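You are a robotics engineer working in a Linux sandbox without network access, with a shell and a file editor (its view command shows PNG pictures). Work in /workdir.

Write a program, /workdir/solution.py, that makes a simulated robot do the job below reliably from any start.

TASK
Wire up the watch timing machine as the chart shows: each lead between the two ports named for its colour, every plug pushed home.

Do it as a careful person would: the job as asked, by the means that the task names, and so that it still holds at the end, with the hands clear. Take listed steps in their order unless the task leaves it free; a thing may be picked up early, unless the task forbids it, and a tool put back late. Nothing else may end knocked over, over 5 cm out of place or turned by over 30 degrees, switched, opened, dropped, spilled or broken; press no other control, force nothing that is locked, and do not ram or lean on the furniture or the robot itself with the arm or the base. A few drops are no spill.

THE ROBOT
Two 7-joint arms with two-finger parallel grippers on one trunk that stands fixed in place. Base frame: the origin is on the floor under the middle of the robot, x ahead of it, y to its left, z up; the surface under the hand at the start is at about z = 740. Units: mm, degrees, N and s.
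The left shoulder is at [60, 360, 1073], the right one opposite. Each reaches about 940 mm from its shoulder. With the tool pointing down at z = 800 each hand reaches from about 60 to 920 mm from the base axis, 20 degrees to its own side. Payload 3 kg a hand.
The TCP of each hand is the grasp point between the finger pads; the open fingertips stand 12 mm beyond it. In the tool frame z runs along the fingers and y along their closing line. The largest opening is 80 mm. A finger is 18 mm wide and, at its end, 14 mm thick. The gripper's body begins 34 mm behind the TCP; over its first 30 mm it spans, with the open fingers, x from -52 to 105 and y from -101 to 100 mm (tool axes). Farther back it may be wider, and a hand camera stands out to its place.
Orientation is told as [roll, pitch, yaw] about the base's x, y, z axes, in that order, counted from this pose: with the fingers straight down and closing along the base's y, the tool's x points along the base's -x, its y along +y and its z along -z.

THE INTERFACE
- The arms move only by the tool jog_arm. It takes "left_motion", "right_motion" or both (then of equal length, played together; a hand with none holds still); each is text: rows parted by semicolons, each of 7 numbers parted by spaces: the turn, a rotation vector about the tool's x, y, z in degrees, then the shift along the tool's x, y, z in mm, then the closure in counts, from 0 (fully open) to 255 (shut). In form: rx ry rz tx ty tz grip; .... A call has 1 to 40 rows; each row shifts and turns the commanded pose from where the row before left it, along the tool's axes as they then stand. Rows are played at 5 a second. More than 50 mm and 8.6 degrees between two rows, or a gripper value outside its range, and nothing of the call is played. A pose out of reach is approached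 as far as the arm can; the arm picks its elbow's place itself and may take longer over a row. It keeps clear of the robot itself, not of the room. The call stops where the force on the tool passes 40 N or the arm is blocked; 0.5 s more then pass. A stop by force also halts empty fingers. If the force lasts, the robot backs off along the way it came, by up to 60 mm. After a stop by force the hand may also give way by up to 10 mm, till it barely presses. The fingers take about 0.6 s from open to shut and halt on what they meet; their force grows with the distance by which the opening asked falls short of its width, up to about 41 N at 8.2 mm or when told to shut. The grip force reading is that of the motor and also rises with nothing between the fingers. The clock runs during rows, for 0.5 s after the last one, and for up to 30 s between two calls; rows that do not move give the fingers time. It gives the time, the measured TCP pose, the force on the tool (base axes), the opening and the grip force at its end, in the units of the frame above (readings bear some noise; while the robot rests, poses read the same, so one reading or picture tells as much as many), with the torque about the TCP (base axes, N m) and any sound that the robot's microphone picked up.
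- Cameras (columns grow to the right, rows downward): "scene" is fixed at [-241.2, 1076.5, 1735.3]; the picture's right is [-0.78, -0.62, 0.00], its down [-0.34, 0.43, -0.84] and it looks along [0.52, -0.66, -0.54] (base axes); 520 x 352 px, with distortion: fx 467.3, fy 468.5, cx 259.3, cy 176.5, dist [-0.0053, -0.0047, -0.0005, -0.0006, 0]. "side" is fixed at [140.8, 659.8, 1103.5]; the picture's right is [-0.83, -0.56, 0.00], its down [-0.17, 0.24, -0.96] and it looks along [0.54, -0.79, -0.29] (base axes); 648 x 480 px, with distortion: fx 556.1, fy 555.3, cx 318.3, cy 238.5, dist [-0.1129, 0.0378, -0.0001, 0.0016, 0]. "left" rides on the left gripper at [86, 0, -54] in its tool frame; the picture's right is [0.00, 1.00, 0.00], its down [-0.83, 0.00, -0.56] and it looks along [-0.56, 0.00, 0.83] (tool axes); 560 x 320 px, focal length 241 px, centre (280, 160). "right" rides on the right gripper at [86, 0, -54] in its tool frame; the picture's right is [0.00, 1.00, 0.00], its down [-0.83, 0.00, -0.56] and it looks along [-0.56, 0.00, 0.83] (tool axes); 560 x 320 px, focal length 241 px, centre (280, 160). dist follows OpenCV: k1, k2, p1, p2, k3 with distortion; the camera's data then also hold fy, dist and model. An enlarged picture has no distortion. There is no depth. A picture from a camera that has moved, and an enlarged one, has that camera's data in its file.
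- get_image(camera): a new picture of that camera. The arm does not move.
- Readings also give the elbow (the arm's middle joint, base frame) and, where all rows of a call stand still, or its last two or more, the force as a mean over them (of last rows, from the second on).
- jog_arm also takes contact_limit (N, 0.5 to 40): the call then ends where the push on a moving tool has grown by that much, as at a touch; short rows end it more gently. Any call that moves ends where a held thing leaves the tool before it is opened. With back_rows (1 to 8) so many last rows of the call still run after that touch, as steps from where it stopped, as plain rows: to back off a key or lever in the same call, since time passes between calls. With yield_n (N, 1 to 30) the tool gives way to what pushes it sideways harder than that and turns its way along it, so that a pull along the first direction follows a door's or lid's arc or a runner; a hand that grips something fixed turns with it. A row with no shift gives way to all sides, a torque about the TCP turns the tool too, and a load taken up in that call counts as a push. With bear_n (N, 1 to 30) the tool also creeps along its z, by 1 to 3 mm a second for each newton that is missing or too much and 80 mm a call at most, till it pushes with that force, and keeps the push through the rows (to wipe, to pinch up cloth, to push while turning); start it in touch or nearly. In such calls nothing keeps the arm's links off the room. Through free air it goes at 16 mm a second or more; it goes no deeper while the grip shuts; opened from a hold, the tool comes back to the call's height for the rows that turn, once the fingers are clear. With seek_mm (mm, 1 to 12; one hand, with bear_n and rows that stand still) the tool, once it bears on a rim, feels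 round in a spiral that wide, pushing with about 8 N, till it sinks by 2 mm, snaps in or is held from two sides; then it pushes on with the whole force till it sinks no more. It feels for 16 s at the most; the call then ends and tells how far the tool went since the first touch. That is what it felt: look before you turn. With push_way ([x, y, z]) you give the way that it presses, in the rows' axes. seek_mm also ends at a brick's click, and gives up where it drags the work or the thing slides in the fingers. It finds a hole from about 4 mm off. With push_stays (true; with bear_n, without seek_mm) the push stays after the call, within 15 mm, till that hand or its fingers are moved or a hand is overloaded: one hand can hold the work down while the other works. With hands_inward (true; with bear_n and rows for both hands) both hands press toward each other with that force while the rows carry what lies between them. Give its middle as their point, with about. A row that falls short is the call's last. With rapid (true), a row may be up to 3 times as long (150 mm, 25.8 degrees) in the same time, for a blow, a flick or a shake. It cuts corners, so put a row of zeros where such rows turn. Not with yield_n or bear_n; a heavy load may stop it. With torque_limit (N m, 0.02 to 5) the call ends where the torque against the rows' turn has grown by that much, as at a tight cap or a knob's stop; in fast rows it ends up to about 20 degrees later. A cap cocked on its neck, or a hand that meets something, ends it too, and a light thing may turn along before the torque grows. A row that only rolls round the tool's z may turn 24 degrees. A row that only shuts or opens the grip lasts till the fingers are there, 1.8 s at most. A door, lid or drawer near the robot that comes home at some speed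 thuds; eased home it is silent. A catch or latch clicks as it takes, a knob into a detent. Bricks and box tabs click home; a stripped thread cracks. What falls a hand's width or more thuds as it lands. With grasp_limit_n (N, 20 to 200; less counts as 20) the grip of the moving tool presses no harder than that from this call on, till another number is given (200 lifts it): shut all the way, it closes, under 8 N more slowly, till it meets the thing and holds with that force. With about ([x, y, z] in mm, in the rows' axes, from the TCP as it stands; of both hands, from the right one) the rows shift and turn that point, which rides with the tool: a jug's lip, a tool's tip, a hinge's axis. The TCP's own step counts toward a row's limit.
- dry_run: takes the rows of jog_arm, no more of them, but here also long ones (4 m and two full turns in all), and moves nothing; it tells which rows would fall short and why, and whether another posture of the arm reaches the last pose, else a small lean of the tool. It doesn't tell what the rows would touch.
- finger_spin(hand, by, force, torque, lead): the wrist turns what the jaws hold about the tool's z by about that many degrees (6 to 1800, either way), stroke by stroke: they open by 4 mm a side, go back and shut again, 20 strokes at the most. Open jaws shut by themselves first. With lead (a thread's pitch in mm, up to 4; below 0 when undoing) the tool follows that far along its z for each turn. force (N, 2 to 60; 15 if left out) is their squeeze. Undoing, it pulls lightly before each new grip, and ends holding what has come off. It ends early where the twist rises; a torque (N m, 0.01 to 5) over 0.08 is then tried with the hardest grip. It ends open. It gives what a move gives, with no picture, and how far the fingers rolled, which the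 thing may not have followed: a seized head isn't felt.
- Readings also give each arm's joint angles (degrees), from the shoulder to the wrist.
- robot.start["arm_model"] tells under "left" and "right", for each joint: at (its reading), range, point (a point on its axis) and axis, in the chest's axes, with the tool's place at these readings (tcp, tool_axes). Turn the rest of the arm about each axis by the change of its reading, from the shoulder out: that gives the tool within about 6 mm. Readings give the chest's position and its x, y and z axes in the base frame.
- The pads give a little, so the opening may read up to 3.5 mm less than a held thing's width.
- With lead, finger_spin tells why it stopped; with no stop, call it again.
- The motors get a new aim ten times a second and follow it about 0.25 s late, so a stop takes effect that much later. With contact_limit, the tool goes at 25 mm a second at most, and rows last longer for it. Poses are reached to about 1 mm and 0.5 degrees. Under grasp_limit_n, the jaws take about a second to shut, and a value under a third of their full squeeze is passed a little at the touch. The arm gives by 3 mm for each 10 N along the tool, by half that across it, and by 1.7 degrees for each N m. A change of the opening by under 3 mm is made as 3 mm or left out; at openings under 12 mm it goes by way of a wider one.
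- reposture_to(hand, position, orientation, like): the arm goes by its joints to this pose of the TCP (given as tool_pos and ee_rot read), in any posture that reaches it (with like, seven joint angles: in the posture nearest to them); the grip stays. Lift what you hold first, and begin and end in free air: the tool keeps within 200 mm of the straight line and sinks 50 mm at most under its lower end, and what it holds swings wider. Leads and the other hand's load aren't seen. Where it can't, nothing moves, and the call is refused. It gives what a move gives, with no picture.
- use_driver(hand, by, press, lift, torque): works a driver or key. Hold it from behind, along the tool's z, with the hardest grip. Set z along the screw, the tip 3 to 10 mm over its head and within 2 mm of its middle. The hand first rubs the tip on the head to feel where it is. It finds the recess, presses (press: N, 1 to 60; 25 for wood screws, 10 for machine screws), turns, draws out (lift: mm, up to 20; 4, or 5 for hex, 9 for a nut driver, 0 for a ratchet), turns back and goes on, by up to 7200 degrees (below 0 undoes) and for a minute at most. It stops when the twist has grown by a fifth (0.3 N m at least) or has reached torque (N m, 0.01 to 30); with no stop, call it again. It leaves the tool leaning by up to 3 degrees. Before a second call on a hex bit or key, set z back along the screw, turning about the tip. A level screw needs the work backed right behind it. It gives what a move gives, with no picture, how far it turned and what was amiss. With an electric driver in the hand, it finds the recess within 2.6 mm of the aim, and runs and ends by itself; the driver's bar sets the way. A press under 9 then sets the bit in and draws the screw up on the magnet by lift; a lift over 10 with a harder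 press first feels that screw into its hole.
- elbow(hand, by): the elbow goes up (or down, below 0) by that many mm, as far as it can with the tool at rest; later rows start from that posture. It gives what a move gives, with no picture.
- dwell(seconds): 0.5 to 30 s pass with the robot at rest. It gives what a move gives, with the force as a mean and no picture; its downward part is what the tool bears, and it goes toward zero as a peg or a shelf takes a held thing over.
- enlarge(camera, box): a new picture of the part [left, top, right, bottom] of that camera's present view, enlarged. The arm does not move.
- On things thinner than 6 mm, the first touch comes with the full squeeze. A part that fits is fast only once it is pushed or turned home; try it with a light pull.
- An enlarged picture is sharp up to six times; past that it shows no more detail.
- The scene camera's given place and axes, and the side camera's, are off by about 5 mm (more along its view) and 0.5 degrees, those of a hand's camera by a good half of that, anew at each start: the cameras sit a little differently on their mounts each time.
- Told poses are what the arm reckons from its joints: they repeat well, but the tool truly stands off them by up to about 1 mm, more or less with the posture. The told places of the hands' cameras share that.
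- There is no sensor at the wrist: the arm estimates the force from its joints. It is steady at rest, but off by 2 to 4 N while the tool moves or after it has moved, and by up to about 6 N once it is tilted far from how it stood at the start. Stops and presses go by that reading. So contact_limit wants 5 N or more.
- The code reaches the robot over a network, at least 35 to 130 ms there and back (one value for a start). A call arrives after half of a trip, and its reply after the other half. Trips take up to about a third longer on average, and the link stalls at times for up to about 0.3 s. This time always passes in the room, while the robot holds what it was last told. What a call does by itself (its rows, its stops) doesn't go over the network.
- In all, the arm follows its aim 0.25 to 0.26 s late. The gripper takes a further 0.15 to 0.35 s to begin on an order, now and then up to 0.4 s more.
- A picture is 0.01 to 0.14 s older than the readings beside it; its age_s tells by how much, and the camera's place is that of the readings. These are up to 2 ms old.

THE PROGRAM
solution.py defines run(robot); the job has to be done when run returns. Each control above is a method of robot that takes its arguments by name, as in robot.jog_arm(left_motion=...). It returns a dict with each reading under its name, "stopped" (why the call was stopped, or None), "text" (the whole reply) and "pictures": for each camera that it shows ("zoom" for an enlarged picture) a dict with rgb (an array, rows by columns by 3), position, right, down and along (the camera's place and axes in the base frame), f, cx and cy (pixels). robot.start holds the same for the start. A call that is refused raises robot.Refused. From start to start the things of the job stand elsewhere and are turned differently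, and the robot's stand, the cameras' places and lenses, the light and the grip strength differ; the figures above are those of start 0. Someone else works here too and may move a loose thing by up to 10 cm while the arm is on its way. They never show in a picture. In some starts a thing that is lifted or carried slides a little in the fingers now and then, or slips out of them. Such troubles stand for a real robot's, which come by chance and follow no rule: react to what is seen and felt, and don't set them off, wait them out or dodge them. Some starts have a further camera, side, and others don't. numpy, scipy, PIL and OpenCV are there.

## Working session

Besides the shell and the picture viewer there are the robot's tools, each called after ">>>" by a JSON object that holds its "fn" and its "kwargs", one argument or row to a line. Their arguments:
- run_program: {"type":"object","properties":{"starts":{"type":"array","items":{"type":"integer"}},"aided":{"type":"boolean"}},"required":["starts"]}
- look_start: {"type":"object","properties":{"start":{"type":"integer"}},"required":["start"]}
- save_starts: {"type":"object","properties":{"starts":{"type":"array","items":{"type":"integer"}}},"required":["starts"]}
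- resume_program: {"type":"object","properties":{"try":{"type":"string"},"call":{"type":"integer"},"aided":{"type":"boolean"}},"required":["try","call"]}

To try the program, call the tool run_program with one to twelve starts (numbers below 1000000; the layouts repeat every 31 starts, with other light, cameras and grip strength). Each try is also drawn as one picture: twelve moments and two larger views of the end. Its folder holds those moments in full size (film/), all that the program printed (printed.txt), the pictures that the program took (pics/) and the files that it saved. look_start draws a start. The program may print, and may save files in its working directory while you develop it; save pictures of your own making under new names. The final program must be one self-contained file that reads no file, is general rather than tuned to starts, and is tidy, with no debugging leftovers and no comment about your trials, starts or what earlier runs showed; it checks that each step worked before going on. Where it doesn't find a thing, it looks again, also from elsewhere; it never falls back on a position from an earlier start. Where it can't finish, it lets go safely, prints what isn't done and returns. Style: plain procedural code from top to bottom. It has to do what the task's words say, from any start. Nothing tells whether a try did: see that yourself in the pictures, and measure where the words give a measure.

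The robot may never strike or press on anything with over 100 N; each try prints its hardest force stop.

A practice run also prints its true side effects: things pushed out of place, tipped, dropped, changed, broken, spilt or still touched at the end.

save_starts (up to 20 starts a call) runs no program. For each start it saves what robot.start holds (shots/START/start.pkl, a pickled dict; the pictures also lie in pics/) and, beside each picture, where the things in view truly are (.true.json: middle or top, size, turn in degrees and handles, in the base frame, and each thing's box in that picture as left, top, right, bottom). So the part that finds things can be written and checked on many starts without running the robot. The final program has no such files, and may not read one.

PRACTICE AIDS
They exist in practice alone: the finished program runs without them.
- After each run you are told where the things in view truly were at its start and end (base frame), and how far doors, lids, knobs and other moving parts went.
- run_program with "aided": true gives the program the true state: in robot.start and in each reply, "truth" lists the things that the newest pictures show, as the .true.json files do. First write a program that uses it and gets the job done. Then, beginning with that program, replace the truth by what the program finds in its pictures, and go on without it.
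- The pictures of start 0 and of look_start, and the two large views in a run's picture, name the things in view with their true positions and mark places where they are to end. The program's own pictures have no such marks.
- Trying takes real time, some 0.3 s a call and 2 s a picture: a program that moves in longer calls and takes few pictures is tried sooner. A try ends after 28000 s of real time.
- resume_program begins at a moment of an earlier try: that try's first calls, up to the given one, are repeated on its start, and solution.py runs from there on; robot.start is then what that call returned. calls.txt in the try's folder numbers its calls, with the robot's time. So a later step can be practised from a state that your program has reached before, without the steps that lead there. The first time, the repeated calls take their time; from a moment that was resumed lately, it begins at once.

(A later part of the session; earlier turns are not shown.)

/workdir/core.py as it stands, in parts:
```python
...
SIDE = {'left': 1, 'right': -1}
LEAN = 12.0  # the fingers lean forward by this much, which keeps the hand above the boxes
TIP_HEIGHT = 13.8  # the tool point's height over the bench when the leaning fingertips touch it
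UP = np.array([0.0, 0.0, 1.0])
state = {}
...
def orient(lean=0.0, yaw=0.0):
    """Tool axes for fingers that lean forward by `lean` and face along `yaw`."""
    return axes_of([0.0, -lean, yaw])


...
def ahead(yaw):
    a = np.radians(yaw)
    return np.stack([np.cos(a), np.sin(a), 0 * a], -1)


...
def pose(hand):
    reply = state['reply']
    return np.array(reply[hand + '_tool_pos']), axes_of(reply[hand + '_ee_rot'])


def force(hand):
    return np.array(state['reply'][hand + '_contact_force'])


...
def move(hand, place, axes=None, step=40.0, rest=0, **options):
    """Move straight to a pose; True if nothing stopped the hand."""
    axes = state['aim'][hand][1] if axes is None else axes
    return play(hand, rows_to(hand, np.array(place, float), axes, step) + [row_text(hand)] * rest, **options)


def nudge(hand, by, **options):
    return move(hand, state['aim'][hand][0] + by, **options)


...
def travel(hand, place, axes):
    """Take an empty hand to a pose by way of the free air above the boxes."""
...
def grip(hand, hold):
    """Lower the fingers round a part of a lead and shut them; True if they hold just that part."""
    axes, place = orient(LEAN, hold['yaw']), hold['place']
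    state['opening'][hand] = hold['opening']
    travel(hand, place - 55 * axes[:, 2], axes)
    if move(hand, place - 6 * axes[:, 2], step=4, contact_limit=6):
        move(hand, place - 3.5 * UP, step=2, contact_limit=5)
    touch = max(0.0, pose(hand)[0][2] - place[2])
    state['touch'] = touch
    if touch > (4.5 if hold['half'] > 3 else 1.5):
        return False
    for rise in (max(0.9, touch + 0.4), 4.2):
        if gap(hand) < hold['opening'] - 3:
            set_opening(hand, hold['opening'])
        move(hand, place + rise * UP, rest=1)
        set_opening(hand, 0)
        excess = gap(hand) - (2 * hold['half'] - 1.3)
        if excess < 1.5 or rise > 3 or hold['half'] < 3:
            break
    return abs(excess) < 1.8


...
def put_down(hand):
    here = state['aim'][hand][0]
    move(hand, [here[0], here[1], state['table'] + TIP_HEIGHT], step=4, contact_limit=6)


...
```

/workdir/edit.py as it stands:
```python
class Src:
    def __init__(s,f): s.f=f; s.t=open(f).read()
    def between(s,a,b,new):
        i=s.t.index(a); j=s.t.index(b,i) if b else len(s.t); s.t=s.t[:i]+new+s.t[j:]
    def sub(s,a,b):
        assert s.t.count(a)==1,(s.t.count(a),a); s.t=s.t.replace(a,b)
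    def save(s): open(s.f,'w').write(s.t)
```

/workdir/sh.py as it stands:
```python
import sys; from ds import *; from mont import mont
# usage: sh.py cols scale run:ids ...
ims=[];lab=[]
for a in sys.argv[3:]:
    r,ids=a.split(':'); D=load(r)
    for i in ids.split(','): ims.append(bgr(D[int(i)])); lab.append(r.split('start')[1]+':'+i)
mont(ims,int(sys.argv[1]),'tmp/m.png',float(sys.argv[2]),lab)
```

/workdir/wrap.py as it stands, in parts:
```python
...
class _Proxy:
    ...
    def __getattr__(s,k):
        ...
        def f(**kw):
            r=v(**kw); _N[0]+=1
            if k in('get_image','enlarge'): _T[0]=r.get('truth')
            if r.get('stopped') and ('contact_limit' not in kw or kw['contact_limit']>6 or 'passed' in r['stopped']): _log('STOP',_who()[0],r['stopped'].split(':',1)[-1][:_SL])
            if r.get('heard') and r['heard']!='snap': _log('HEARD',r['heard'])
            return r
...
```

>>> {"fn": "run_program", "kwargs": {
  "starts": [31,64,97,9,41,73,12,106],
  "aided": true
}}

```text
start 31: the program ran to its end; ended at 903 s after 712 calls; force stops 0; side effects: none; picture: runs/018_start31/film.png
truly, at the start (base frame, mm): grey lead middle [590.0, 261.0, 742.0]; grey plug middle [710.0, 315.0, 745.0], turned -89.0 degrees; grey plug middle [711.0, 211.0, 745.0], turned -89.0 degrees; red lead middle [502.0, 88.0, 742.0]; red plug middle [628.0, 111.0, 747.0], turned -98.0 degrees; red plug middle [616.0, 32.0, 747.0], turned -98.0 degrees; yellow lead middle [589.0, -23.0, 742.0]; yellow plug middle [714.0, 3.0, 747.0], turned -97.0 degrees; yellow plug middle [704.0, -77.0, 747.0], turned -97.0 degrees; green lead middle [555.0, -139.0, 743.0]; green plug middle [684.0, -124.0, 747.0], turned -96.0 degrees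; green plug middle [663.0, -199.0, 747.0], turned -104.0 degrees; blue lead middle [547.0, -208.0, 742.0]; blue plug middle [668.0, -164.0, 747.0], turned -87.0 degrees; blue plug middle [668.0, -245.0, 747.0], turned -89.0 degrees; black lead middle [571.0, -528.0, 742.0]
truly, at the end (base frame, mm): grey lead middle [649.0, 143.0, 756.0]; grey plug middle [755.0, 265.0, 774.0], turned -90.0 degrees; grey plug middle [755.0, 20.0, 774.0], turned -90.0 degrees; red lead middle [655.0, 74.0, 755.0]; red plug middle [766.0, 173.0, 774.0], turned -90.0 degrees; red plug middle [766.0, -26.0, 774.0], turned -90.0 degrees; yellow lead middle [651.0, 10.0, 756.0]; yellow plug middle [766.0, 95.0, 774.0], turned -90.0 degrees; yellow plug middle [766.0, -72.0, 774.0], turned -90.0 degrees; green lead middle [651.0, -203.0, 756.0]; green plug middle [766.0, -118.0, 774.0], turned -90.0 degrees; green plug middle [766.0, -285.0, 774.0], turned -90.0 degrees; blue lead middle [655.0, -264.0, 755.0]; blue plug middle [766.0, -164.0, 774.0], turned -90.0 degrees; blue plug middle [766.0, -363.0, 774.0], turned -90.0 degrees; black lead middle [648.0, -327.0, 756.0]
Every plug is home.

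start 64: the program ran to its end; ended at 1568 s after 1119 calls; force stops 0; side effects: none; picture: runs/018_start64/film.png
truly, at the start (base frame, mm): grey lead middle [543.0, 165.0, 743.0]; grey plug middle [636.0, 260.0, 745.0], turned -67.0 degrees; grey plug middle [672.0, 163.0, 745.0], turned -70.0 degrees; red lead middle [565.0, 67.0, 743.0]; red plug middle [686.0, 93.0, 747.0], turned -95.0 degrees; red plug middle [685.0, 13.0, 747.0], turned -97.0 degrees; yellow lead middle [567.0, -83.0, 742.0]; yellow plug middle [691.0, -54.0, 747.0], turned -96.0 degrees; yellow plug middle [684.0, -134.0, 747.0], turned -96.0 degrees; green lead middle [573.0, -265.0, 742.0]; green plug middle [670.0, -182.0, 747.0], turned -68.0 degrees; green plug middle [700.0, -256.0, 747.0], turned -68.0 degrees; blue lead middle [568.0, -364.0, 742.0]; blue plug middle [681.0, -305.0, 747.0], turned -81.0 degrees; blue plug middle [694.0, -384.0, 747.0], turned -81.0 degrees; black lead middle [594.0, -490.0, 742.0]
truly, at the end (base frame, mm): grey lead middle [657.0, 97.0, 758.0]; grey plug middle [755.0, 215.0, 774.0], turned -90.0 degrees; grey plug middle [755.0, -30.0, 774.0], turned -90.0 degrees; red lead middle [678.0, 10.0, 760.0]; red plug middle [766.0, 123.0, 774.0], turned -89.0 degrees; red plug middle [766.0, -76.0, 774.0], turned -90.0 degrees; yellow lead middle [651.0, -40.0, 754.0]; yellow plug middle [766.0, 45.0, 774.0], turned -90.0 degrees; yellow plug middle [766.0, -122.0, 774.0], turned -90.0 degrees; green lead middle [651.0, -249.0, 756.0]; green plug middle [766.0, -168.0, 774.0], turned -90.0 degrees; green plug middle [766.0, -335.0, 774.0], turned -90.0 degrees; blue lead middle [655.0, -315.0, 756.0]; blue plug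 middle [766.0, -214.0, 774.0], turned -90.0 degrees; blue plug middle [766.0, -413.0, 774.0], turned -90.0 degrees; black lead middle [648.0, -379.0, 755.0]
Every plug is home.

start 97: the program ran to its end; ended at 842 s after 623 calls; force stops 0; side effects: none; picture: runs/018_start97/film.png
truly, at the start (base frame, mm): grey lead middle [545.0, 269.0, 742.0]; grey plug middle [651.0, 345.0, 745.0], turned -78.0 degrees; grey plug middle [674.0, 244.0, 745.0], turned -78.0 degrees; red lead middle [497.0, 146.0, 742.0]; red plug middle [622.0, 174.0, 747.0], turned -96.0 degrees; red plug middle [614.0, 94.0, 747.0], turned -96.0 degrees; yellow lead middle [573.0, 40.0, 742.0]; yellow plug middle [699.0, 59.0, 747.0], turned -100.0 degrees; yellow plug middle [686.0, -19.0, 747.0], turned -100.0 degrees; green lead middle [564.0, -107.0, 743.0]; green plug middle [690.0, -77.0, 747.0], turned -96.0 degrees; green plug middle [680.0, -159.0, 747.0], turned -99.0 degrees; blue lead middle [529.0, -186.0, 743.0]; blue plug middle [654.0, -206.0, 747.0], turned -118.0 degrees; blue plug middle [618.0, -279.0, 747.0], turned -118.0 degrees; black lead middle [596.0, -336.0, 742.0]
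truly, at the end (base frame, mm): grey lead middle [649.0, 194.0, 756.0]; grey plug middle [755.0, 315.0, 774.0], turned -90.0 degrees; grey plug middle [755.0, 70.0, 774.0], turned -90.0 degrees; red lead middle [655.0, 122.0, 757.0]; red plug middle [766.0, 223.0, 774.0], turned -90.0 degrees; red plug middle [766.0, 24.0, 774.0], turned -90.0 degrees; yellow lead middle [651.0, 60.0, 756.0]; yellow plug middle [766.0, 145.0, 774.0], turned -90.0 degrees; yellow plug middle [766.0, -22.0, 774.0], turned -90.0 degrees; green lead middle [651.0, -150.0, 756.0]; green plug middle [766.0, -68.0, 774.0], turned -90.0 degrees; green plug middle [766.0, -235.0, 774.0], turned -90.0 degrees; blue lead middle [655.0, -213.0, 757.0]; blue plug middle [766.0, -114.0, 774.0], turned -90.0 degrees; blue plug middle [766.0, -313.0, 774.0], turned -90.0 degrees; black lead middle [649.0, -289.0, 756.0]
Every plug is home.

start 9: the program ran to its end; ended at 815 s after 639 calls; force stops 1, the hardest at 40 N; side effects: none; picture: runs/018_start9/film.png
truly, at the start (base frame, mm): grey lead middle [488.0, 153.0, 743.0]; grey plug middle [581.0, 249.0, 745.0], turned -66.0 degrees; grey plug middle [615.0, 151.0, 745.0], turned -70.0 degrees; red lead middle [558.0, 66.0, 744.0]; red plug middle [679.0, 99.0, 747.0], turned -90.0 degrees; red plug middle [679.0, 22.0, 747.0], turned -95.0 degrees; yellow lead middle [579.0, 24.0, 743.0]; yellow plug middle [711.0, 60.0, 747.0], turned -90.0 degrees; yellow plug middle [689.0, -16.0, 747.0], turned -89.0 degrees; green lead middle [571.0, -60.0, 743.0]; green plug middle [694.0, -59.0, 747.0], turned -109.0 degrees; green plug middle [679.0, -139.0, 747.0], turned -110.0 degrees; blue lead middle [543.0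, -235.0, 742.0]; blue plug middle [663.0, -193.0, 747.0], turned -89.0 degrees; blue plug middle [665.0, -273.0, 747.0], turned -89.0 degrees; black lead middle [573.0, -411.0, 742.0]
truly, at the end (base frame, mm): grey lead middle [649.0, 193.0, 756.0]; grey plug middle [755.0, 315.0, 774.0], turned -90.0 degrees; grey plug middle [755.0, 70.0, 774.0], turned -91.0 degrees; red lead middle [655.0, 124.0, 755.0]; red plug middle [766.0, 223.0, 774.0], turned -90.0 degrees; red plug middle [766.0, 24.0, 774.0], turned -90.0 degrees; yellow lead middle [664.0, 28.0, 756.0]; yellow plug middle [766.0, 145.0, 774.0], turned -90.0 degrees; yellow plug middle [766.0, -22.0, 774.0], turned -90.0 degrees; green lead middle [656.0, -130.0, 756.0]; green plug middle [766.0, -68.0, 774.0], turned -90.0 degrees; green plug middle [766.0, -235.0, 774.0], turned -90.0 degrees; blue lead middle [655.0, -212.0, 756.0]; blue plug middle [766.0, -114.0, 774.0], turned -90.0 degrees; blue plug middle [766.0, -313.0, 774.0], turned -90.0 degrees; black lead middle [648.0, -280.0, 755.0]
Every plug is home.

start 41: the program ran to its end; ended at 905 s after 669 calls; force stops 0; side effects: none; picture: runs/018_start41/film.png
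truly, at the start (base frame, mm): grey lead middle [560.0, 256.0, 742.0]; grey plug middle [656.0, 345.0, 745.0], turned -70.0 degrees; grey plug middle [692.0, 248.0, 745.0], turned -70.0 degrees; red lead middle [507.0, 57.0, 742.0]; red plug middle [625.0, 105.0, 747.0], turned -86.0 degrees; red plug middle [630.0, 25.0, 747.0], turned -86.0 degrees; yellow lead middle [596.0, 8.0, 744.0]; yellow plug middle [717.0, 50.0, 747.0], turned -90.0 degrees; yellow plug middle [717.0, -30.0, 747.0], turned -90.0 degrees; green lead middle [577.0, -82.0, 742.0]; green plug middle [705.0, -75.0, 747.0], turned -105.0 degrees; green plug middle [684.0, -152.0, 747.0], turned -105.0 degrees; blue lead middle [585.0, -228.0, 742.0]; blue plug middle [709.0, -196.0, 747.0], turned -94.0 degrees; blue plug middle [704.0, -276.0, 747.0], turned -94.0 degrees; black lead middle [459.0, -288.0, 743.0]
truly, at the end (base frame, mm): grey lead middle [649.0, 191.0, 756.0]; grey plug middle [756.0, 315.0, 774.0], turned -90.0 degrees; grey plug middle [755.0, 70.0, 774.0], turned -90.0 degrees; red lead middle [657.0, 129.0, 755.0]; red plug middle [766.0, 223.0, 774.0], turned -90.0 degrees; red plug middle [766.0, 24.0, 774.0], turned -90.0 degrees; yellow lead middle [652.0, 59.0, 753.0]; yellow plug middle [766.0, 145.0, 774.0], turned -90.0 degrees; yellow plug middle [766.0, -22.0, 774.0], turned -90.0 degrees; green lead middle [651.0, -152.0, 756.0]; green plug middle [766.0, -68.0, 774.0], turned -90.0 degrees; green plug middle [766.0, -235.0, 774.0], turned -90.0 degrees; blue lead middle [655.0, -212.0, 755.0]; blue plug middle [766.0, -114.0, 774.0], turned -90.0 degrees; blue plug middle [766.0, -313.0, 774.0], turned -90.0 degrees; black lead middle [648.0, -278.0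, 756.0]
Every plug is home.

start 73: the program ran to its end; ended at 769 s after 607 calls; force stops 0; side effects: none; picture: runs/018_start73/film.png
truly, at the start (base frame, mm): grey lead middle [596.0, 361.0, 742.0]; grey plug middle [710.0, 426.0, 745.0], turned -83.0 degrees; grey plug middle [722.0, 323.0, 745.0], turned -83.0 degrees; red lead middle [582.0, 223.0, 742.0]; red plug middle [703.0, 265.0, 747.0], turned -89.0 degrees; red plug middle [704.0, 185.0, 747.0], turned -89.0 degrees; yellow lead middle [540.0, 99.0, 742.0]; yellow plug middle [666.0, 118.0, 747.0], turned -100.0 degrees; yellow plug middle [653.0, 39.0, 747.0], turned -100.0 degrees; green lead middle [579.0, -89.0, 742.0]; green plug middle [690.0, -25.0, 747.0], turned -78.0 degrees; green plug middle [706.0, -103.0, 747.0], turned -78.0 degrees; blue lead middle [563.0, -185.0, 742.0]; blue plug middle [686.0, -146.0, 747.0], turned -88.0 degrees; blue plug middle [681.0, -226.0, 747.0], turned -95.0 degrees; black lead middle [532.0, -294.0, 742.0]
truly, at the end (base frame, mm): grey lead middle [649.0, 242.0, 757.0]; grey plug middle [755.0, 365.0, 775.0], turned -90.0 degrees; grey plug middle [755.0, 120.0, 774.0], turned -91.0 degrees; red lead middle [655.0, 175.0, 756.0]; red plug middle [766.0, 273.0, 774.0], turned -90.0 degrees; red plug middle [766.0, 74.0, 774.0], turned -90.0 degrees; yellow lead middle [651.0, 109.0, 756.0]; yellow plug middle [766.0, 195.0, 774.0], turned -90.0 degrees; yellow plug middle [766.0, 28.0, 774.0], turned -90.0 degrees; green lead middle [651.0, -100.0, 756.0]; green plug middle [766.0, -18.0, 774.0], turned -90.0 degrees; green plug middle [766.0, -185.0, 774.0], turned -90.0 degrees; blue lead middle [655.0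, -162.0, 756.0]; blue plug middle [766.0, -64.0, 774.0], turned -90.0 degrees; blue plug middle [766.0, -263.0, 774.0], turned -90.0 degrees; black lead middle [648.0, -231.0, 755.0]
Every plug is home.

start 12: the program ran to its end; ended at 876 s after 701 calls; force stops 0; side effects: none; picture: runs/018_start12/film.png
truly, at the start (base frame, mm): grey lead middle [588.0, 258.0, 742.0]; grey plug middle [666.0, 363.0, 745.0], turned -60.0 degrees; grey plug middle [718.0, 273.0, 745.0], turned -60.0 degrees; red lead middle [583.0, 114.0, 743.0]; red plug middle [678.0, 200.0, 747.0], turned -66.0 degrees; red plug middle [710.0, 126.0, 747.0], turned -67.0 degrees; yellow lead middle [557.0, 22.0, 742.0]; yellow plug middle [682.0, 45.0, 747.0], turned -95.0 degrees; yellow plug middle [673.0, -34.0, 747.0], turned -99.0 degrees; green lead middle [580.0, -109.0, 742.0]; green plug middle [704.0, -77.0, 747.0], turned -94.0 degrees; green plug middle [699.0, -157.0, 747.0], turned -94.0 degrees; blue lead middle [571.0, -252.0, 742.0]; blue plug middle [685.0, -194.0, 747.0], turned -81.0 degrees; blue plug middle [697.0, -273.0, 747.0], turned -82.0 degrees; black lead middle [506.0, -309.0, 743.0]
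truly, at the end (base frame, mm): grey lead middle [649.0, 193.0, 756.0]; grey plug middle [756.0, 315.0, 774.0], turned -90.0 degrees; grey plug middle [755.0, 70.0, 774.0], turned -90.0 degrees; red lead middle [673.0, 127.0, 768.0]; red plug middle [766.0, 223.0, 774.0], turned -90.0 degrees; red plug middle [766.0, 24.0, 774.0], turned -90.0 degrees; yellow lead middle [651.0, 60.0, 756.0]; yellow plug middle [766.0, 145.0, 774.0], turned -90.0 degrees; yellow plug middle [766.0, -22.0, 774.0], turned -90.0 degrees; green lead middle [651.0, -153.0, 755.0]; green plug middle [766.0, -68.0, 774.0], turned -90.0 degrees; green plug middle [766.0, -235.0, 774.0], turned -90.0 degrees; blue lead middle [655.0, -213.0, 756.0]; blue plug middle [766.0, -114.0, 774.0], turned -90.0 degrees; blue plug middle [766.0, -313.0, 774.0], turned -90.0 degrees; black lead middle [648.0, -282.0, 756.0]
Every plug is home.

start 106: the program ran to its end; ended at 838 s after 645 calls; force stops 0; side effects: none; picture: runs/018_start106/film.png
truly, at the start (base frame, mm): grey lead middle [550.0, 261.0, 742.0]; grey plug middle [657.0, 337.0, 745.0], turned -78.0 degrees; grey plug middle [678.0, 235.0, 745.0], turned -78.0 degrees; red lead middle [533.0, 154.0, 742.0]; red plug middle [656.0, 188.0, 747.0], turned -93.0 degrees; red plug middle [652.0, 108.0, 747.0], turned -93.0 degrees; yellow lead middle [572.0, 5.0, 745.0]; yellow plug middle [675.0, 74.0, 747.0], turned -72.0 degrees; yellow plug middle [704.0, -4.0, 747.0], turned -85.0 degrees; green lead middle [576.0, 13.0, 742.0]; green plug middle [703.0, 38.0, 747.0], turned -97.0 degrees; green plug middle [690.0, -42.0, 747.0], turned -96.0 degrees; blue lead middle [536.0, -144.0, 742.0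]; blue plug middle [659.0, -111.0, 747.0], turned -93.0 degrees; blue plug middle [654.0, -191.0, 747.0], turned -93.0 degrees; black lead middle [484.0, -335.0, 742.0]
truly, at the end (base frame, mm): grey lead middle [649.0, 193.0, 756.0]; grey plug middle [755.0, 315.0, 774.0], turned -90.0 degrees; grey plug middle [755.0, 70.0, 774.0], turned -90.0 degrees; red lead middle [655.0, 123.0, 755.0]; red plug middle [766.0, 223.0, 774.0], turned -90.0 degrees; red plug middle [766.0, 24.0, 774.0], turned -90.0 degrees; yellow lead middle [664.0, 28.0, 757.0]; yellow plug middle [766.0, 145.0, 774.0], turned -90.0 degrees; yellow plug middle [766.0, -22.0, 774.0], turned -90.0 degrees; green lead middle [656.0, -132.0, 756.0]; green plug middle [766.0, -68.0, 774.0], turned -90.0 degrees; green plug middle [766.0, -235.0, 774.0], turned -90.0 degrees; blue lead middle [655.0, -214.0, 755.0]; blue plug middle [766.0, -114.0, 774.0], turned -90.0 degrees; blue plug middle [766.0, -313.0, 774.0], turned -90.0 degrees; black lead middle [648.0, -277.0, 756.0]
Every plug is home.
```

```bash
cd /workdir && python3 summ.py 018 | cut -c1-300
```

```text
## 018_start9 goes 13 maxF 22 err [1.3 0.6] cal ['0.77', '0.82'] regrips 0 [639 814s] END done 12 real 1010
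   @194 blue CH 4 [654 -194] -4 q0.77 #33 | r -1 q0.85 clut 251.0 #35 | grip True -34 cost 140 yaw 3 open 12 touch 0.2 gap 2.0 | lift crossed True | lay [604.6 -235.3] 2.0
   @573 grey PRINT [631 130] -68 q0.79 #84 | l -64 q0.97 clut 0.0 #87 | STOP grip:653 the force on the tool passed its limit at 40 | grip True -3.5 cost 3 yaw -64 open 25 touch 0.4 gap 16.2 | in True SNAP rise 9.3  (s-1.1 max10) inhand ([-2.4, 0.6, 1. ]), -1.0, 89) gap 16.2 #88
## 018_start12 goes 13 maxF 27 err [2.  0.6] cal ['0.78', '0.76'] regrips 1 [701 876s] END done 12 real 1032
   @416 black 12 V [642 -217] 68 q0.74 #65 | r 64 q0.80 clut 123.0 #67 | grip True -9 cost 82 yaw 64 open 19 touch 0.0 gap 10.4 | lift crossed True | press_home black | in False nosnap rise 9.4  (s8.4 max14) (s10.6 max14) (s13.6 max16) (s-6.2 max13) inhand None gap 0.0 #68 | lay [679.5 -177.5] 0.0 |
## 018_start31 goes 13 maxF 23 err [1.1 0.6] cal ['0.69', '0.71'] regrips 0 [712 903s] END done 12 real 962
   @378 black POWER UNIT [645 -420] 33 q0.72 #63 | r 33 q0.72 clut 168.0 #67 | grip True -34 cost 140 yaw 33 open 12 touch 0.0 gap 2.3 | lift crossed True | lay [596.4 -383.3] 2.3
## 018_start41 goes 13 maxF 25 err [1.5 0.3] cal ['0.88', '0.83'] regrips 0 [669 905s] END done 12 real 1069
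   @577 red CH 1 [622 8] -61 q0.61 #94 | l -62 q0.81 clut 408.0 #97 | grip True 37 cost 182 yaw -62 open 14 touch 2.9 gap 4.9 | lay [679.7 49.4] 4.9
## 018_start64 goes 23 maxF 28 err [0.6 0.5] cal ['0.79', '0.81'] regrips 0 [1119 1567s] END done 12 real 1421
   @464 yellow MIC 2 [682 -51] -3 q0.81 #79 | l -5 q0.92 clut 0.0 #83 | grip True -3.5 cost 0 yaw -5 open 22 touch 0.0 gap 12.9 | in True SNAP rise 7.3  (s-1.0 max28) inhand ([0.7, 0.5, -2.3]), 0.0, 91) gap 12.5 #84
   @579 grey PRINT [674 150] 52 q0.94 #98 | r 52 q1.00 clut 0.0 #101 | grip False -3.5 cost 0 yaw 50 open 26 touch 5.5 gap 25.7
   @650 grey PRINT [677 151] 58 q0.95 #116 | r 58 q1.00 clut 0.0 #119 | grip False 1 cost 86 yaw 43 open 30 touch 5.6 gap 30.4
   @677 grey PRINT [678 151] 58 q0.95 #124 | r 56 q1.00 clut 0.0 #127 | grip False -9 cost 177 yaw 49 open 27 touch 7.3 gap 27.3
   @720 grey PRINT [679 151] 58 q0.95 #132 | r 58 q1.00 clut 0.0 #141 | grip False 10 cost 275 yaw 37 open 33 touch 6.9 gap 32.8
   @759 grey PRINT [678 153] 59 q0.96 #146 | r 58 q1.00 clut 0.0 #155 | grip False -9 cost 366 yaw 49 open 28 touch 7.0 gap 27.7
   @802 grey PRINT [679 153] 59 q0.95 #160 | r 59 q1.00 clut 0.0 #169 | grip False -3.5 cost 448 yaw 43 open 31 touch 6.2 gap 30.8
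   @842 grey PRINT [681 155] 58 q0.96 #174 | r 58 q1.00 clut 0.0 #183 | grip False -94 cost 490 yaw 44 open 12 touch 7.7 gap 11.7
   @885 grey PRINT [681 155. ] 58 q0.95 #188 | r 57 q1.00 clut 0.0 #197 | grip False 1 cost 525 yaw 39 open 31 touch 6.0 gap 31.6
   ... 3 more
## 018_start73 goes 12 maxF 26 err [1.  0.4] cal ['0.73', '0.76'] regrips 0 [607 769s] END done 12 real 841
   @319 yellow MIC 2 [662 126] 16 q0.81 #50 | l 14 q0.99 clut 10.0 #53 | grip True -3.5 cost 30 yaw 14 open 22 touch 3.1 gap 12.3 | in True SNAP rise 10.4  (s-1.0 max16) inhand ([-0.1, 0.7, 1.4]), -1.0, 94) gap 12.3 #54
## 018_start97 goes 12 maxF 26 err [0.6 0.4] cal ['0.81', '0.78'] regrips 0 [623 842s] END done 12 real 917
## 018_start106 goes 12 maxF 20 err [1.3 0.9] cal ['0.74', '0.85'] regrips 0 [645 838s] END done 12 real 978
   @337 yellow CH 2 [710 -7] 56 q0.63 #62 | r 57 q0.99 clut 0.0 #65 | grip True -3.5 cost 109 yaw 23 open 37 touch 0.0 gap 12.4 | in True SNAP rise 7.6  (s5.0 max12) inhand ([4.2, 0.2, -0.7]), 0.0, 89) gap 12.4 #66
```

```bash
cd /workdir && sed -n 653p solution.py; python3 sh.py 3 0.9 018_start64:101,197 018_start9:87 018_start12:67,68,69; grep -A22 "^\[885" runs/018_start64/log.txt | cut -c1-150 | grep -v close | head -16; grep -A14 "^\[416" runs/018_start12/log.txt | cut -c1-250
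```

```text
        move(hand, place - 3.5 * UP, step=2, contact_limit=5)
[885 1234s] === choose grey PRINT [681.8 155. ] 58 q0.95 of 1 / 1 pic 188
[892 1247s] grip False along 1 cost 525 yaw 39 open 31 touch 6.0 gap 31.6
[922 1288s] === choose grey PRINT [683.8 155.5] 56 q0.95 of 1 / 1 pic 202
[930 1301s] grip False along -34 cost 368 yaw 55 open 12 touch 2.6 gap 12.1
[961 1345s] === choose grey PRINT [686.6 154.3] 54 q0.93 of 1 / 1 pic 216
[971 1360s] grip False along -106 cost 560 yaw 44 open 12 touch 3.0 gap 11.7
[1006 1408s] === choose grey PRINT [687.3 152.7] 54 q0.95 of 1 / 1 pic 230
[1016 1423s] grip True along 10 cost 604 yaw 31 open 33 touch 0.0 gap 16.0
[1019 1429s] lay [696.8 152. ] 16.0
[1054 1478s] === choose grey PRINT [694.1 149.6] 38 q0.93 of 1 / 1 pic 244
[1064 1493s] grip True along -3.5 cost 568 yaw 33 open 26 touch 0.0 gap 16.0
[1081 1520s] plug_in True SNAP rise 9.3 hole (array([-0.3, -0.1]), 0.97) (n9 s1.7 max13 y2 z1) inhand (array([ 2.4, -0.4, -0.3]), 0.0, 90) gap 16.0 pi
[1088 1527s] seat PRINT [-2.31, 0.96, -0.01] pic 255
[1091 1534s] seat POWER UNIT [-1.12, 1.0, 0.11] pic 256
[1093 1536s] seat MIC 4 [-2.06, 1.0, 0.04] pic 257
[1095 1538s] seat MIC 3 [-2.0, 1.0, 0.05] pic 258
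[416 523s] === choose black 12 V [ 642.3 -217.3] 68 q0.74 of 4 / 4 pic 65
[421 527s] close r [ 640.5 -221.5] 64 q0.80 clut 123.0 pic 67 err None
[427 539s] grip True along -9 cost 82 yaw 64 open 19 touch 0.0 gap 10.4
[430 544s] lift crossed True
[482 600s] press_home black 
[484 603s] plug_in False nosnap rise 9.4 hole (array([0.1, 0.8]), 1.0) (n7 s8.4 max14 y-2 z2) (n8 s10.6 max14 y-2 z2) (n4 s13.6 max16 y-2 z3) (n9 s-6.2 max13 y3 z2) inhand None gap 0.0 pic 68
[486 606s] lay [ 679.5 -177.5] 0.0
[493 616s] seat 12 V [13.94, 0.49, 0.53] pic 69
[500 625s] === choose black 12 V [ 725.6 -159.1] 32 q0.67 of 4 / 4 pic 71
[503 627s] close r [ 726.  -159.6] 30 q0.78 clut 0.0 pic 73 err None
[509 637s] grip True along -3.5 cost 0 yaw 12 open 25 touch 0.0 gap 10.4
[525 655s] plug_in True SNAP rise 9.1 hole (array([0., 1.]), 0.98) (n9 s-0.5 max20 y-3 z2) inhand None gap 10.6 pic 74
[529 659s] seat 12 V [-2.12, 1.0, 0.1] pic 75
[538 671s] === choose red CH 1 [706.  118.9] -5 q0.77 of 3 / 3 pic 76
[542 673s] close l [705.1 118.6] -4 q0.95 clut 0.0 pic 79 err (array([1. , 0. , 0.3]), -1, 90)
```

View /workdir/tmp/m.png

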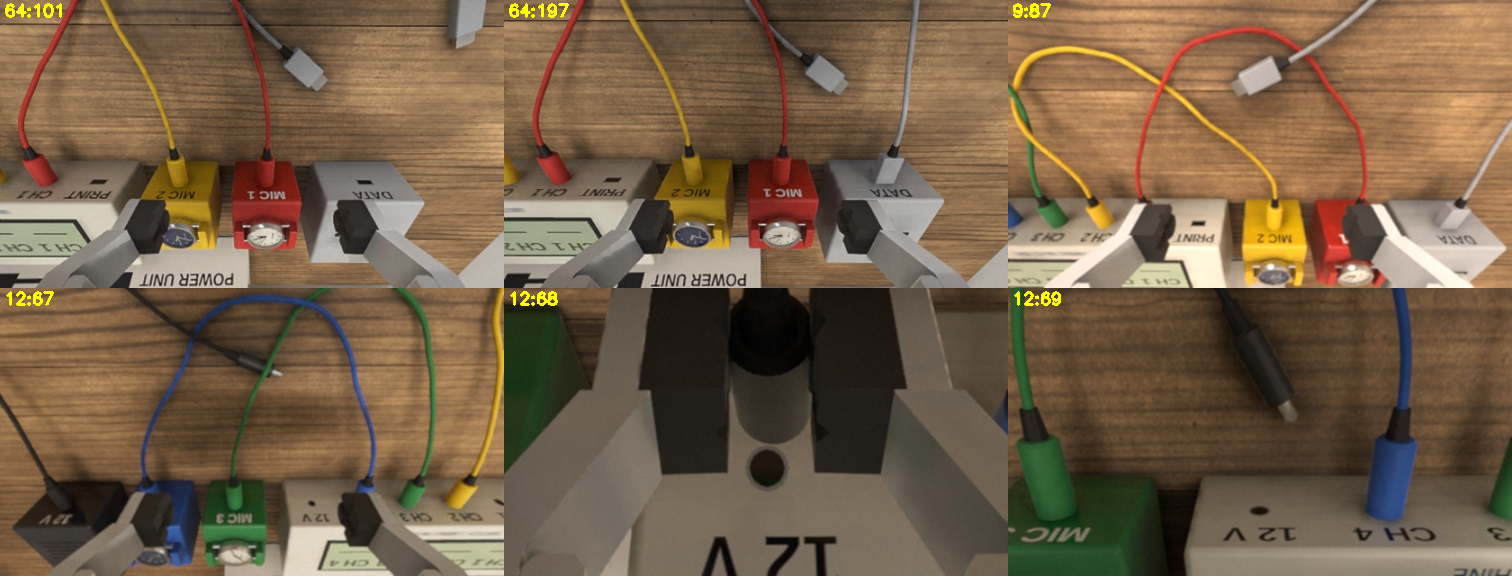

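```bash
cd /workdir && sed -n 579,592p runs/018_start64/calls.txt | tr '\n' ';'; grep -A3 "^\[579" runs/018_start64/log.txt | cut -c1-100; grep -m2 "row" runs/018_start64/log.txt; cat > exp2.py <<'EOF'

np.set_printoptions(precision=1,suppress=True)
def run(robot):
    state.update(robot=robot, reply=robot.start, table=740.0, row=np.array([770.0, -145.0, 0.0]), heard='',
                 opening=dict.fromkeys(SIDE, 80.0), mount=dict.fromkeys(SIDE, np.zeros(3)), done={}, setbacks=[])
    state['aim'] = {hand: pose(hand) for hand in SIDE}
    hand='right'; axes=orient(LEAN,50); spot=np.array([675.,150,745])-3.5*ahead(52.)
    place = spot - axes[:, 2] * (state['table'] + TIP_HEIGHT - spot[2]) / -axes[2, 2]
    state['opening'][hand]=26
    travel(hand, place - 55 * axes[:, 2], axes)
    for d in (30,20,14,10,8,6,5,4,3,2,1):
        ok=move(hand, place - d * axes[:, 2], step=4, rest=2)
        print(d, ok, pose(hand)[0]-place, force(hand), np.array(state['reply']['right_torque'])*10)
        if force(hand)[2]>15: break
    robot.get_image(camera='scene'); robot.get_image(camera='left'); robot.get_image(camera='right')
    nudge(hand,60*UP)
EOF
cat core.py exp2.py > solution.py
```

```text
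579 792.3 s jog_arm;580 794.5 s jog_arm;581 794.7 s enlarge;582 795.0 s get_image;583 797.5 s jog_arm;584 798.8 s jog_arm;585 802.1 s jog_arm;586 803.8 s jog_arm;587 805.1 s jog_arm;588 806.3 s jog_arm;589 807.9 s jog_arm;590 810.8 s jog_arm;591 814.0 s jog_arm;592 814.2 s get_image;[579 792s] === choose grey PRINT [674.1 150.8] 52 q0.94 of 2 / 2 pic 98
[582 794s] close r [674.2 152.1] 52 q1.00 clut 0.0 pic 101 err (array([0.2, 2.1, 0.2]), 0, 90)
[586 804s] grip False along -3.5 cost 0 yaw 50 open 26 touch 5.5 gap 25.7
[605 832s] === choose grey PRINTER [638.4 264.6] 34 q0.66 of 2 / 2 pic 106
[12 13s] row0 (array([ 772. , -141.2,    0. ]), 0.990918755531311)
[44 50s] row True [ 768.7 -144.8    0.1] 740.2
```

>>> {"fn": "resume_program", "kwargs": {
  "try": "018_start64",
  "call": 583
}}

```text
start 64: the program ran to its end; ended at 819 s after 18 calls; force stops 0; side effects: none; picture: runs/019_start64/film.png
truly, at the start (base frame, mm): grey lead middle [543.0, 165.0, 743.0]; grey plug middle [636.0, 260.0, 745.0], turned -67.0 degrees; grey plug middle [672.0, 163.0, 745.0], turned -70.0 degrees; red lead middle [565.0, 67.0, 743.0]; red plug middle [686.0, 93.0, 747.0], turned -95.0 degrees; red plug middle [685.0, 13.0, 747.0], turned -97.0 degrees; yellow lead middle [567.0, -83.0, 742.0]; yellow plug middle [691.0, -54.0, 747.0], turned -96.0 degrees; yellow plug middle [684.0, -134.0, 747.0], turned -96.0 degrees; green lead middle [573.0, -265.0, 742.0]; green plug middle [670.0, -182.0, 747.0], turned -68.0 degrees; green plug middle [700.0, -256.0, 747.0], turned -68.0 degrees; blue lead middle [568.0, -364.0, 742.0]; blue plug middle [681.0, -305.0, 747.0], turned -81.0 degrees; blue plug middle [694.0, -384.0, 747.0], turned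 -81.0 degrees; black lead middle [594.0, -490.0, 742.0]
truly, at the end (base frame, mm): grey lead middle [560.0, 138.0, 743.0]; grey plug middle [636.0, 260.0, 745.0], turned -67.0 degrees; grey plug middle [674.0, 149.0, 745.0], turned -37.0 degrees; red lead middle [656.0, 33.0, 755.0]; red plug middle [766.0, 123.0, 774.0], turned -90.0 degrees; red plug middle [766.0, -76.0, 774.0], turned -90.0 degrees; yellow lead middle [651.0, -40.0, 756.0]; yellow plug middle [766.0, 45.0, 774.0], turned -90.0 degrees; yellow plug middle [766.0, -122.0, 774.0], turned -90.0 degrees; green lead middle [651.0, -249.0, 756.0]; green plug middle [766.0, -168.0, 774.0], turned -90.0 degrees; green plug middle [766.0, -335.0, 774.0], turned -90.0 degrees; blue lead middle [655.0, -315.0, 756.0]; blue plug middle [766.0, -214.0, 774.0], turned -90.0 degrees; blue plug middle [766.0, -413.0, 774.0], turned -90.0 degrees; black lead middle [648.0, -379.0, 755.0]
30 True [-4.  -5.4 28.9] [-1.9  0.8  1.3] [-2.4 -2.2  0.6]
20 True [-3.4 -3.  19.5] [-1.4  0.   1.9] [-0.2 -2.2  0.3]
14 True [-1.8 -2.7 14.1] [-0.8 -0.7  1.8] [-0.4 -1.8  1.6]
10 True [-2.4 -1.7 10. ] [-0.9 -0.6  2.1] [ 0.  -1.3  2.6]
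8 True [-1.5 -1.   8. ] [-0.7 -0.4  1.5] [-0.7 -1.9  1.7]
6 True [-1.7 -1.2  6.2] [-0.4  0.6  1.7] [-1.3 -0.4  3.1]
5 True [-1.6 -1.2  5.1] [-0.1  0.2  1.5] [-0.3 -0.4  2.8]
4 True [-0.7 -0.7  4. ] [-0.8  0.3  1.1] [-1.6 -1.6  1.2]
3 True [-0.7 -0.8  3. ] [-0.7  0.5  0.9] [-2.1 -1.1  0.6]
2 True [-0.8 -0.8  2.2] [-1.1  0.6  1. ] [-2.7 -3.5  0.1]
1 True [-0.7 -0.8  1.2] [-1.   1.2  1.5] [-2.7 -2.1 -1.1]
```

```bash
cd /workdir && cat > e2.py <<'EOF'
from edit import Src
s=Src('core.py')
s.between("    if move(hand, place - 6 * axes[:, 2], step=4, contact_limit=6):","    for rise in (max(0.9",'''    for limit in (6, 9):
        if move(hand, place - 6 * axes[:, 2], step=4, contact_limit=limit + 1):
            move(hand, place - 3.5 * UP, step=1.4, contact_limit=limit)
        touch = max(0.0, pose(hand)[0][2] - place[2])
        state['touch'] = touch
        if touch < (4.5 if hold['half'] > 3 else 1.5):
            break
    else:
        return False
''')
s.sub("state['table'] + TIP_HEIGHT], step=4, contact_limit=6)","state['table'] + TIP_HEIGHT], step=4, contact_limit=8)")
s.save()
w=Src('wrap.py'); w.sub("kw['contact_limit']>6","kw['contact_limit']>7"); w.save()
EOF
python3 e2.py && cat core.py wrap.py > solution.py && python3 -c "import ast;ast.parse(open('solution.py').read())"
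```

```text
(no output)
```

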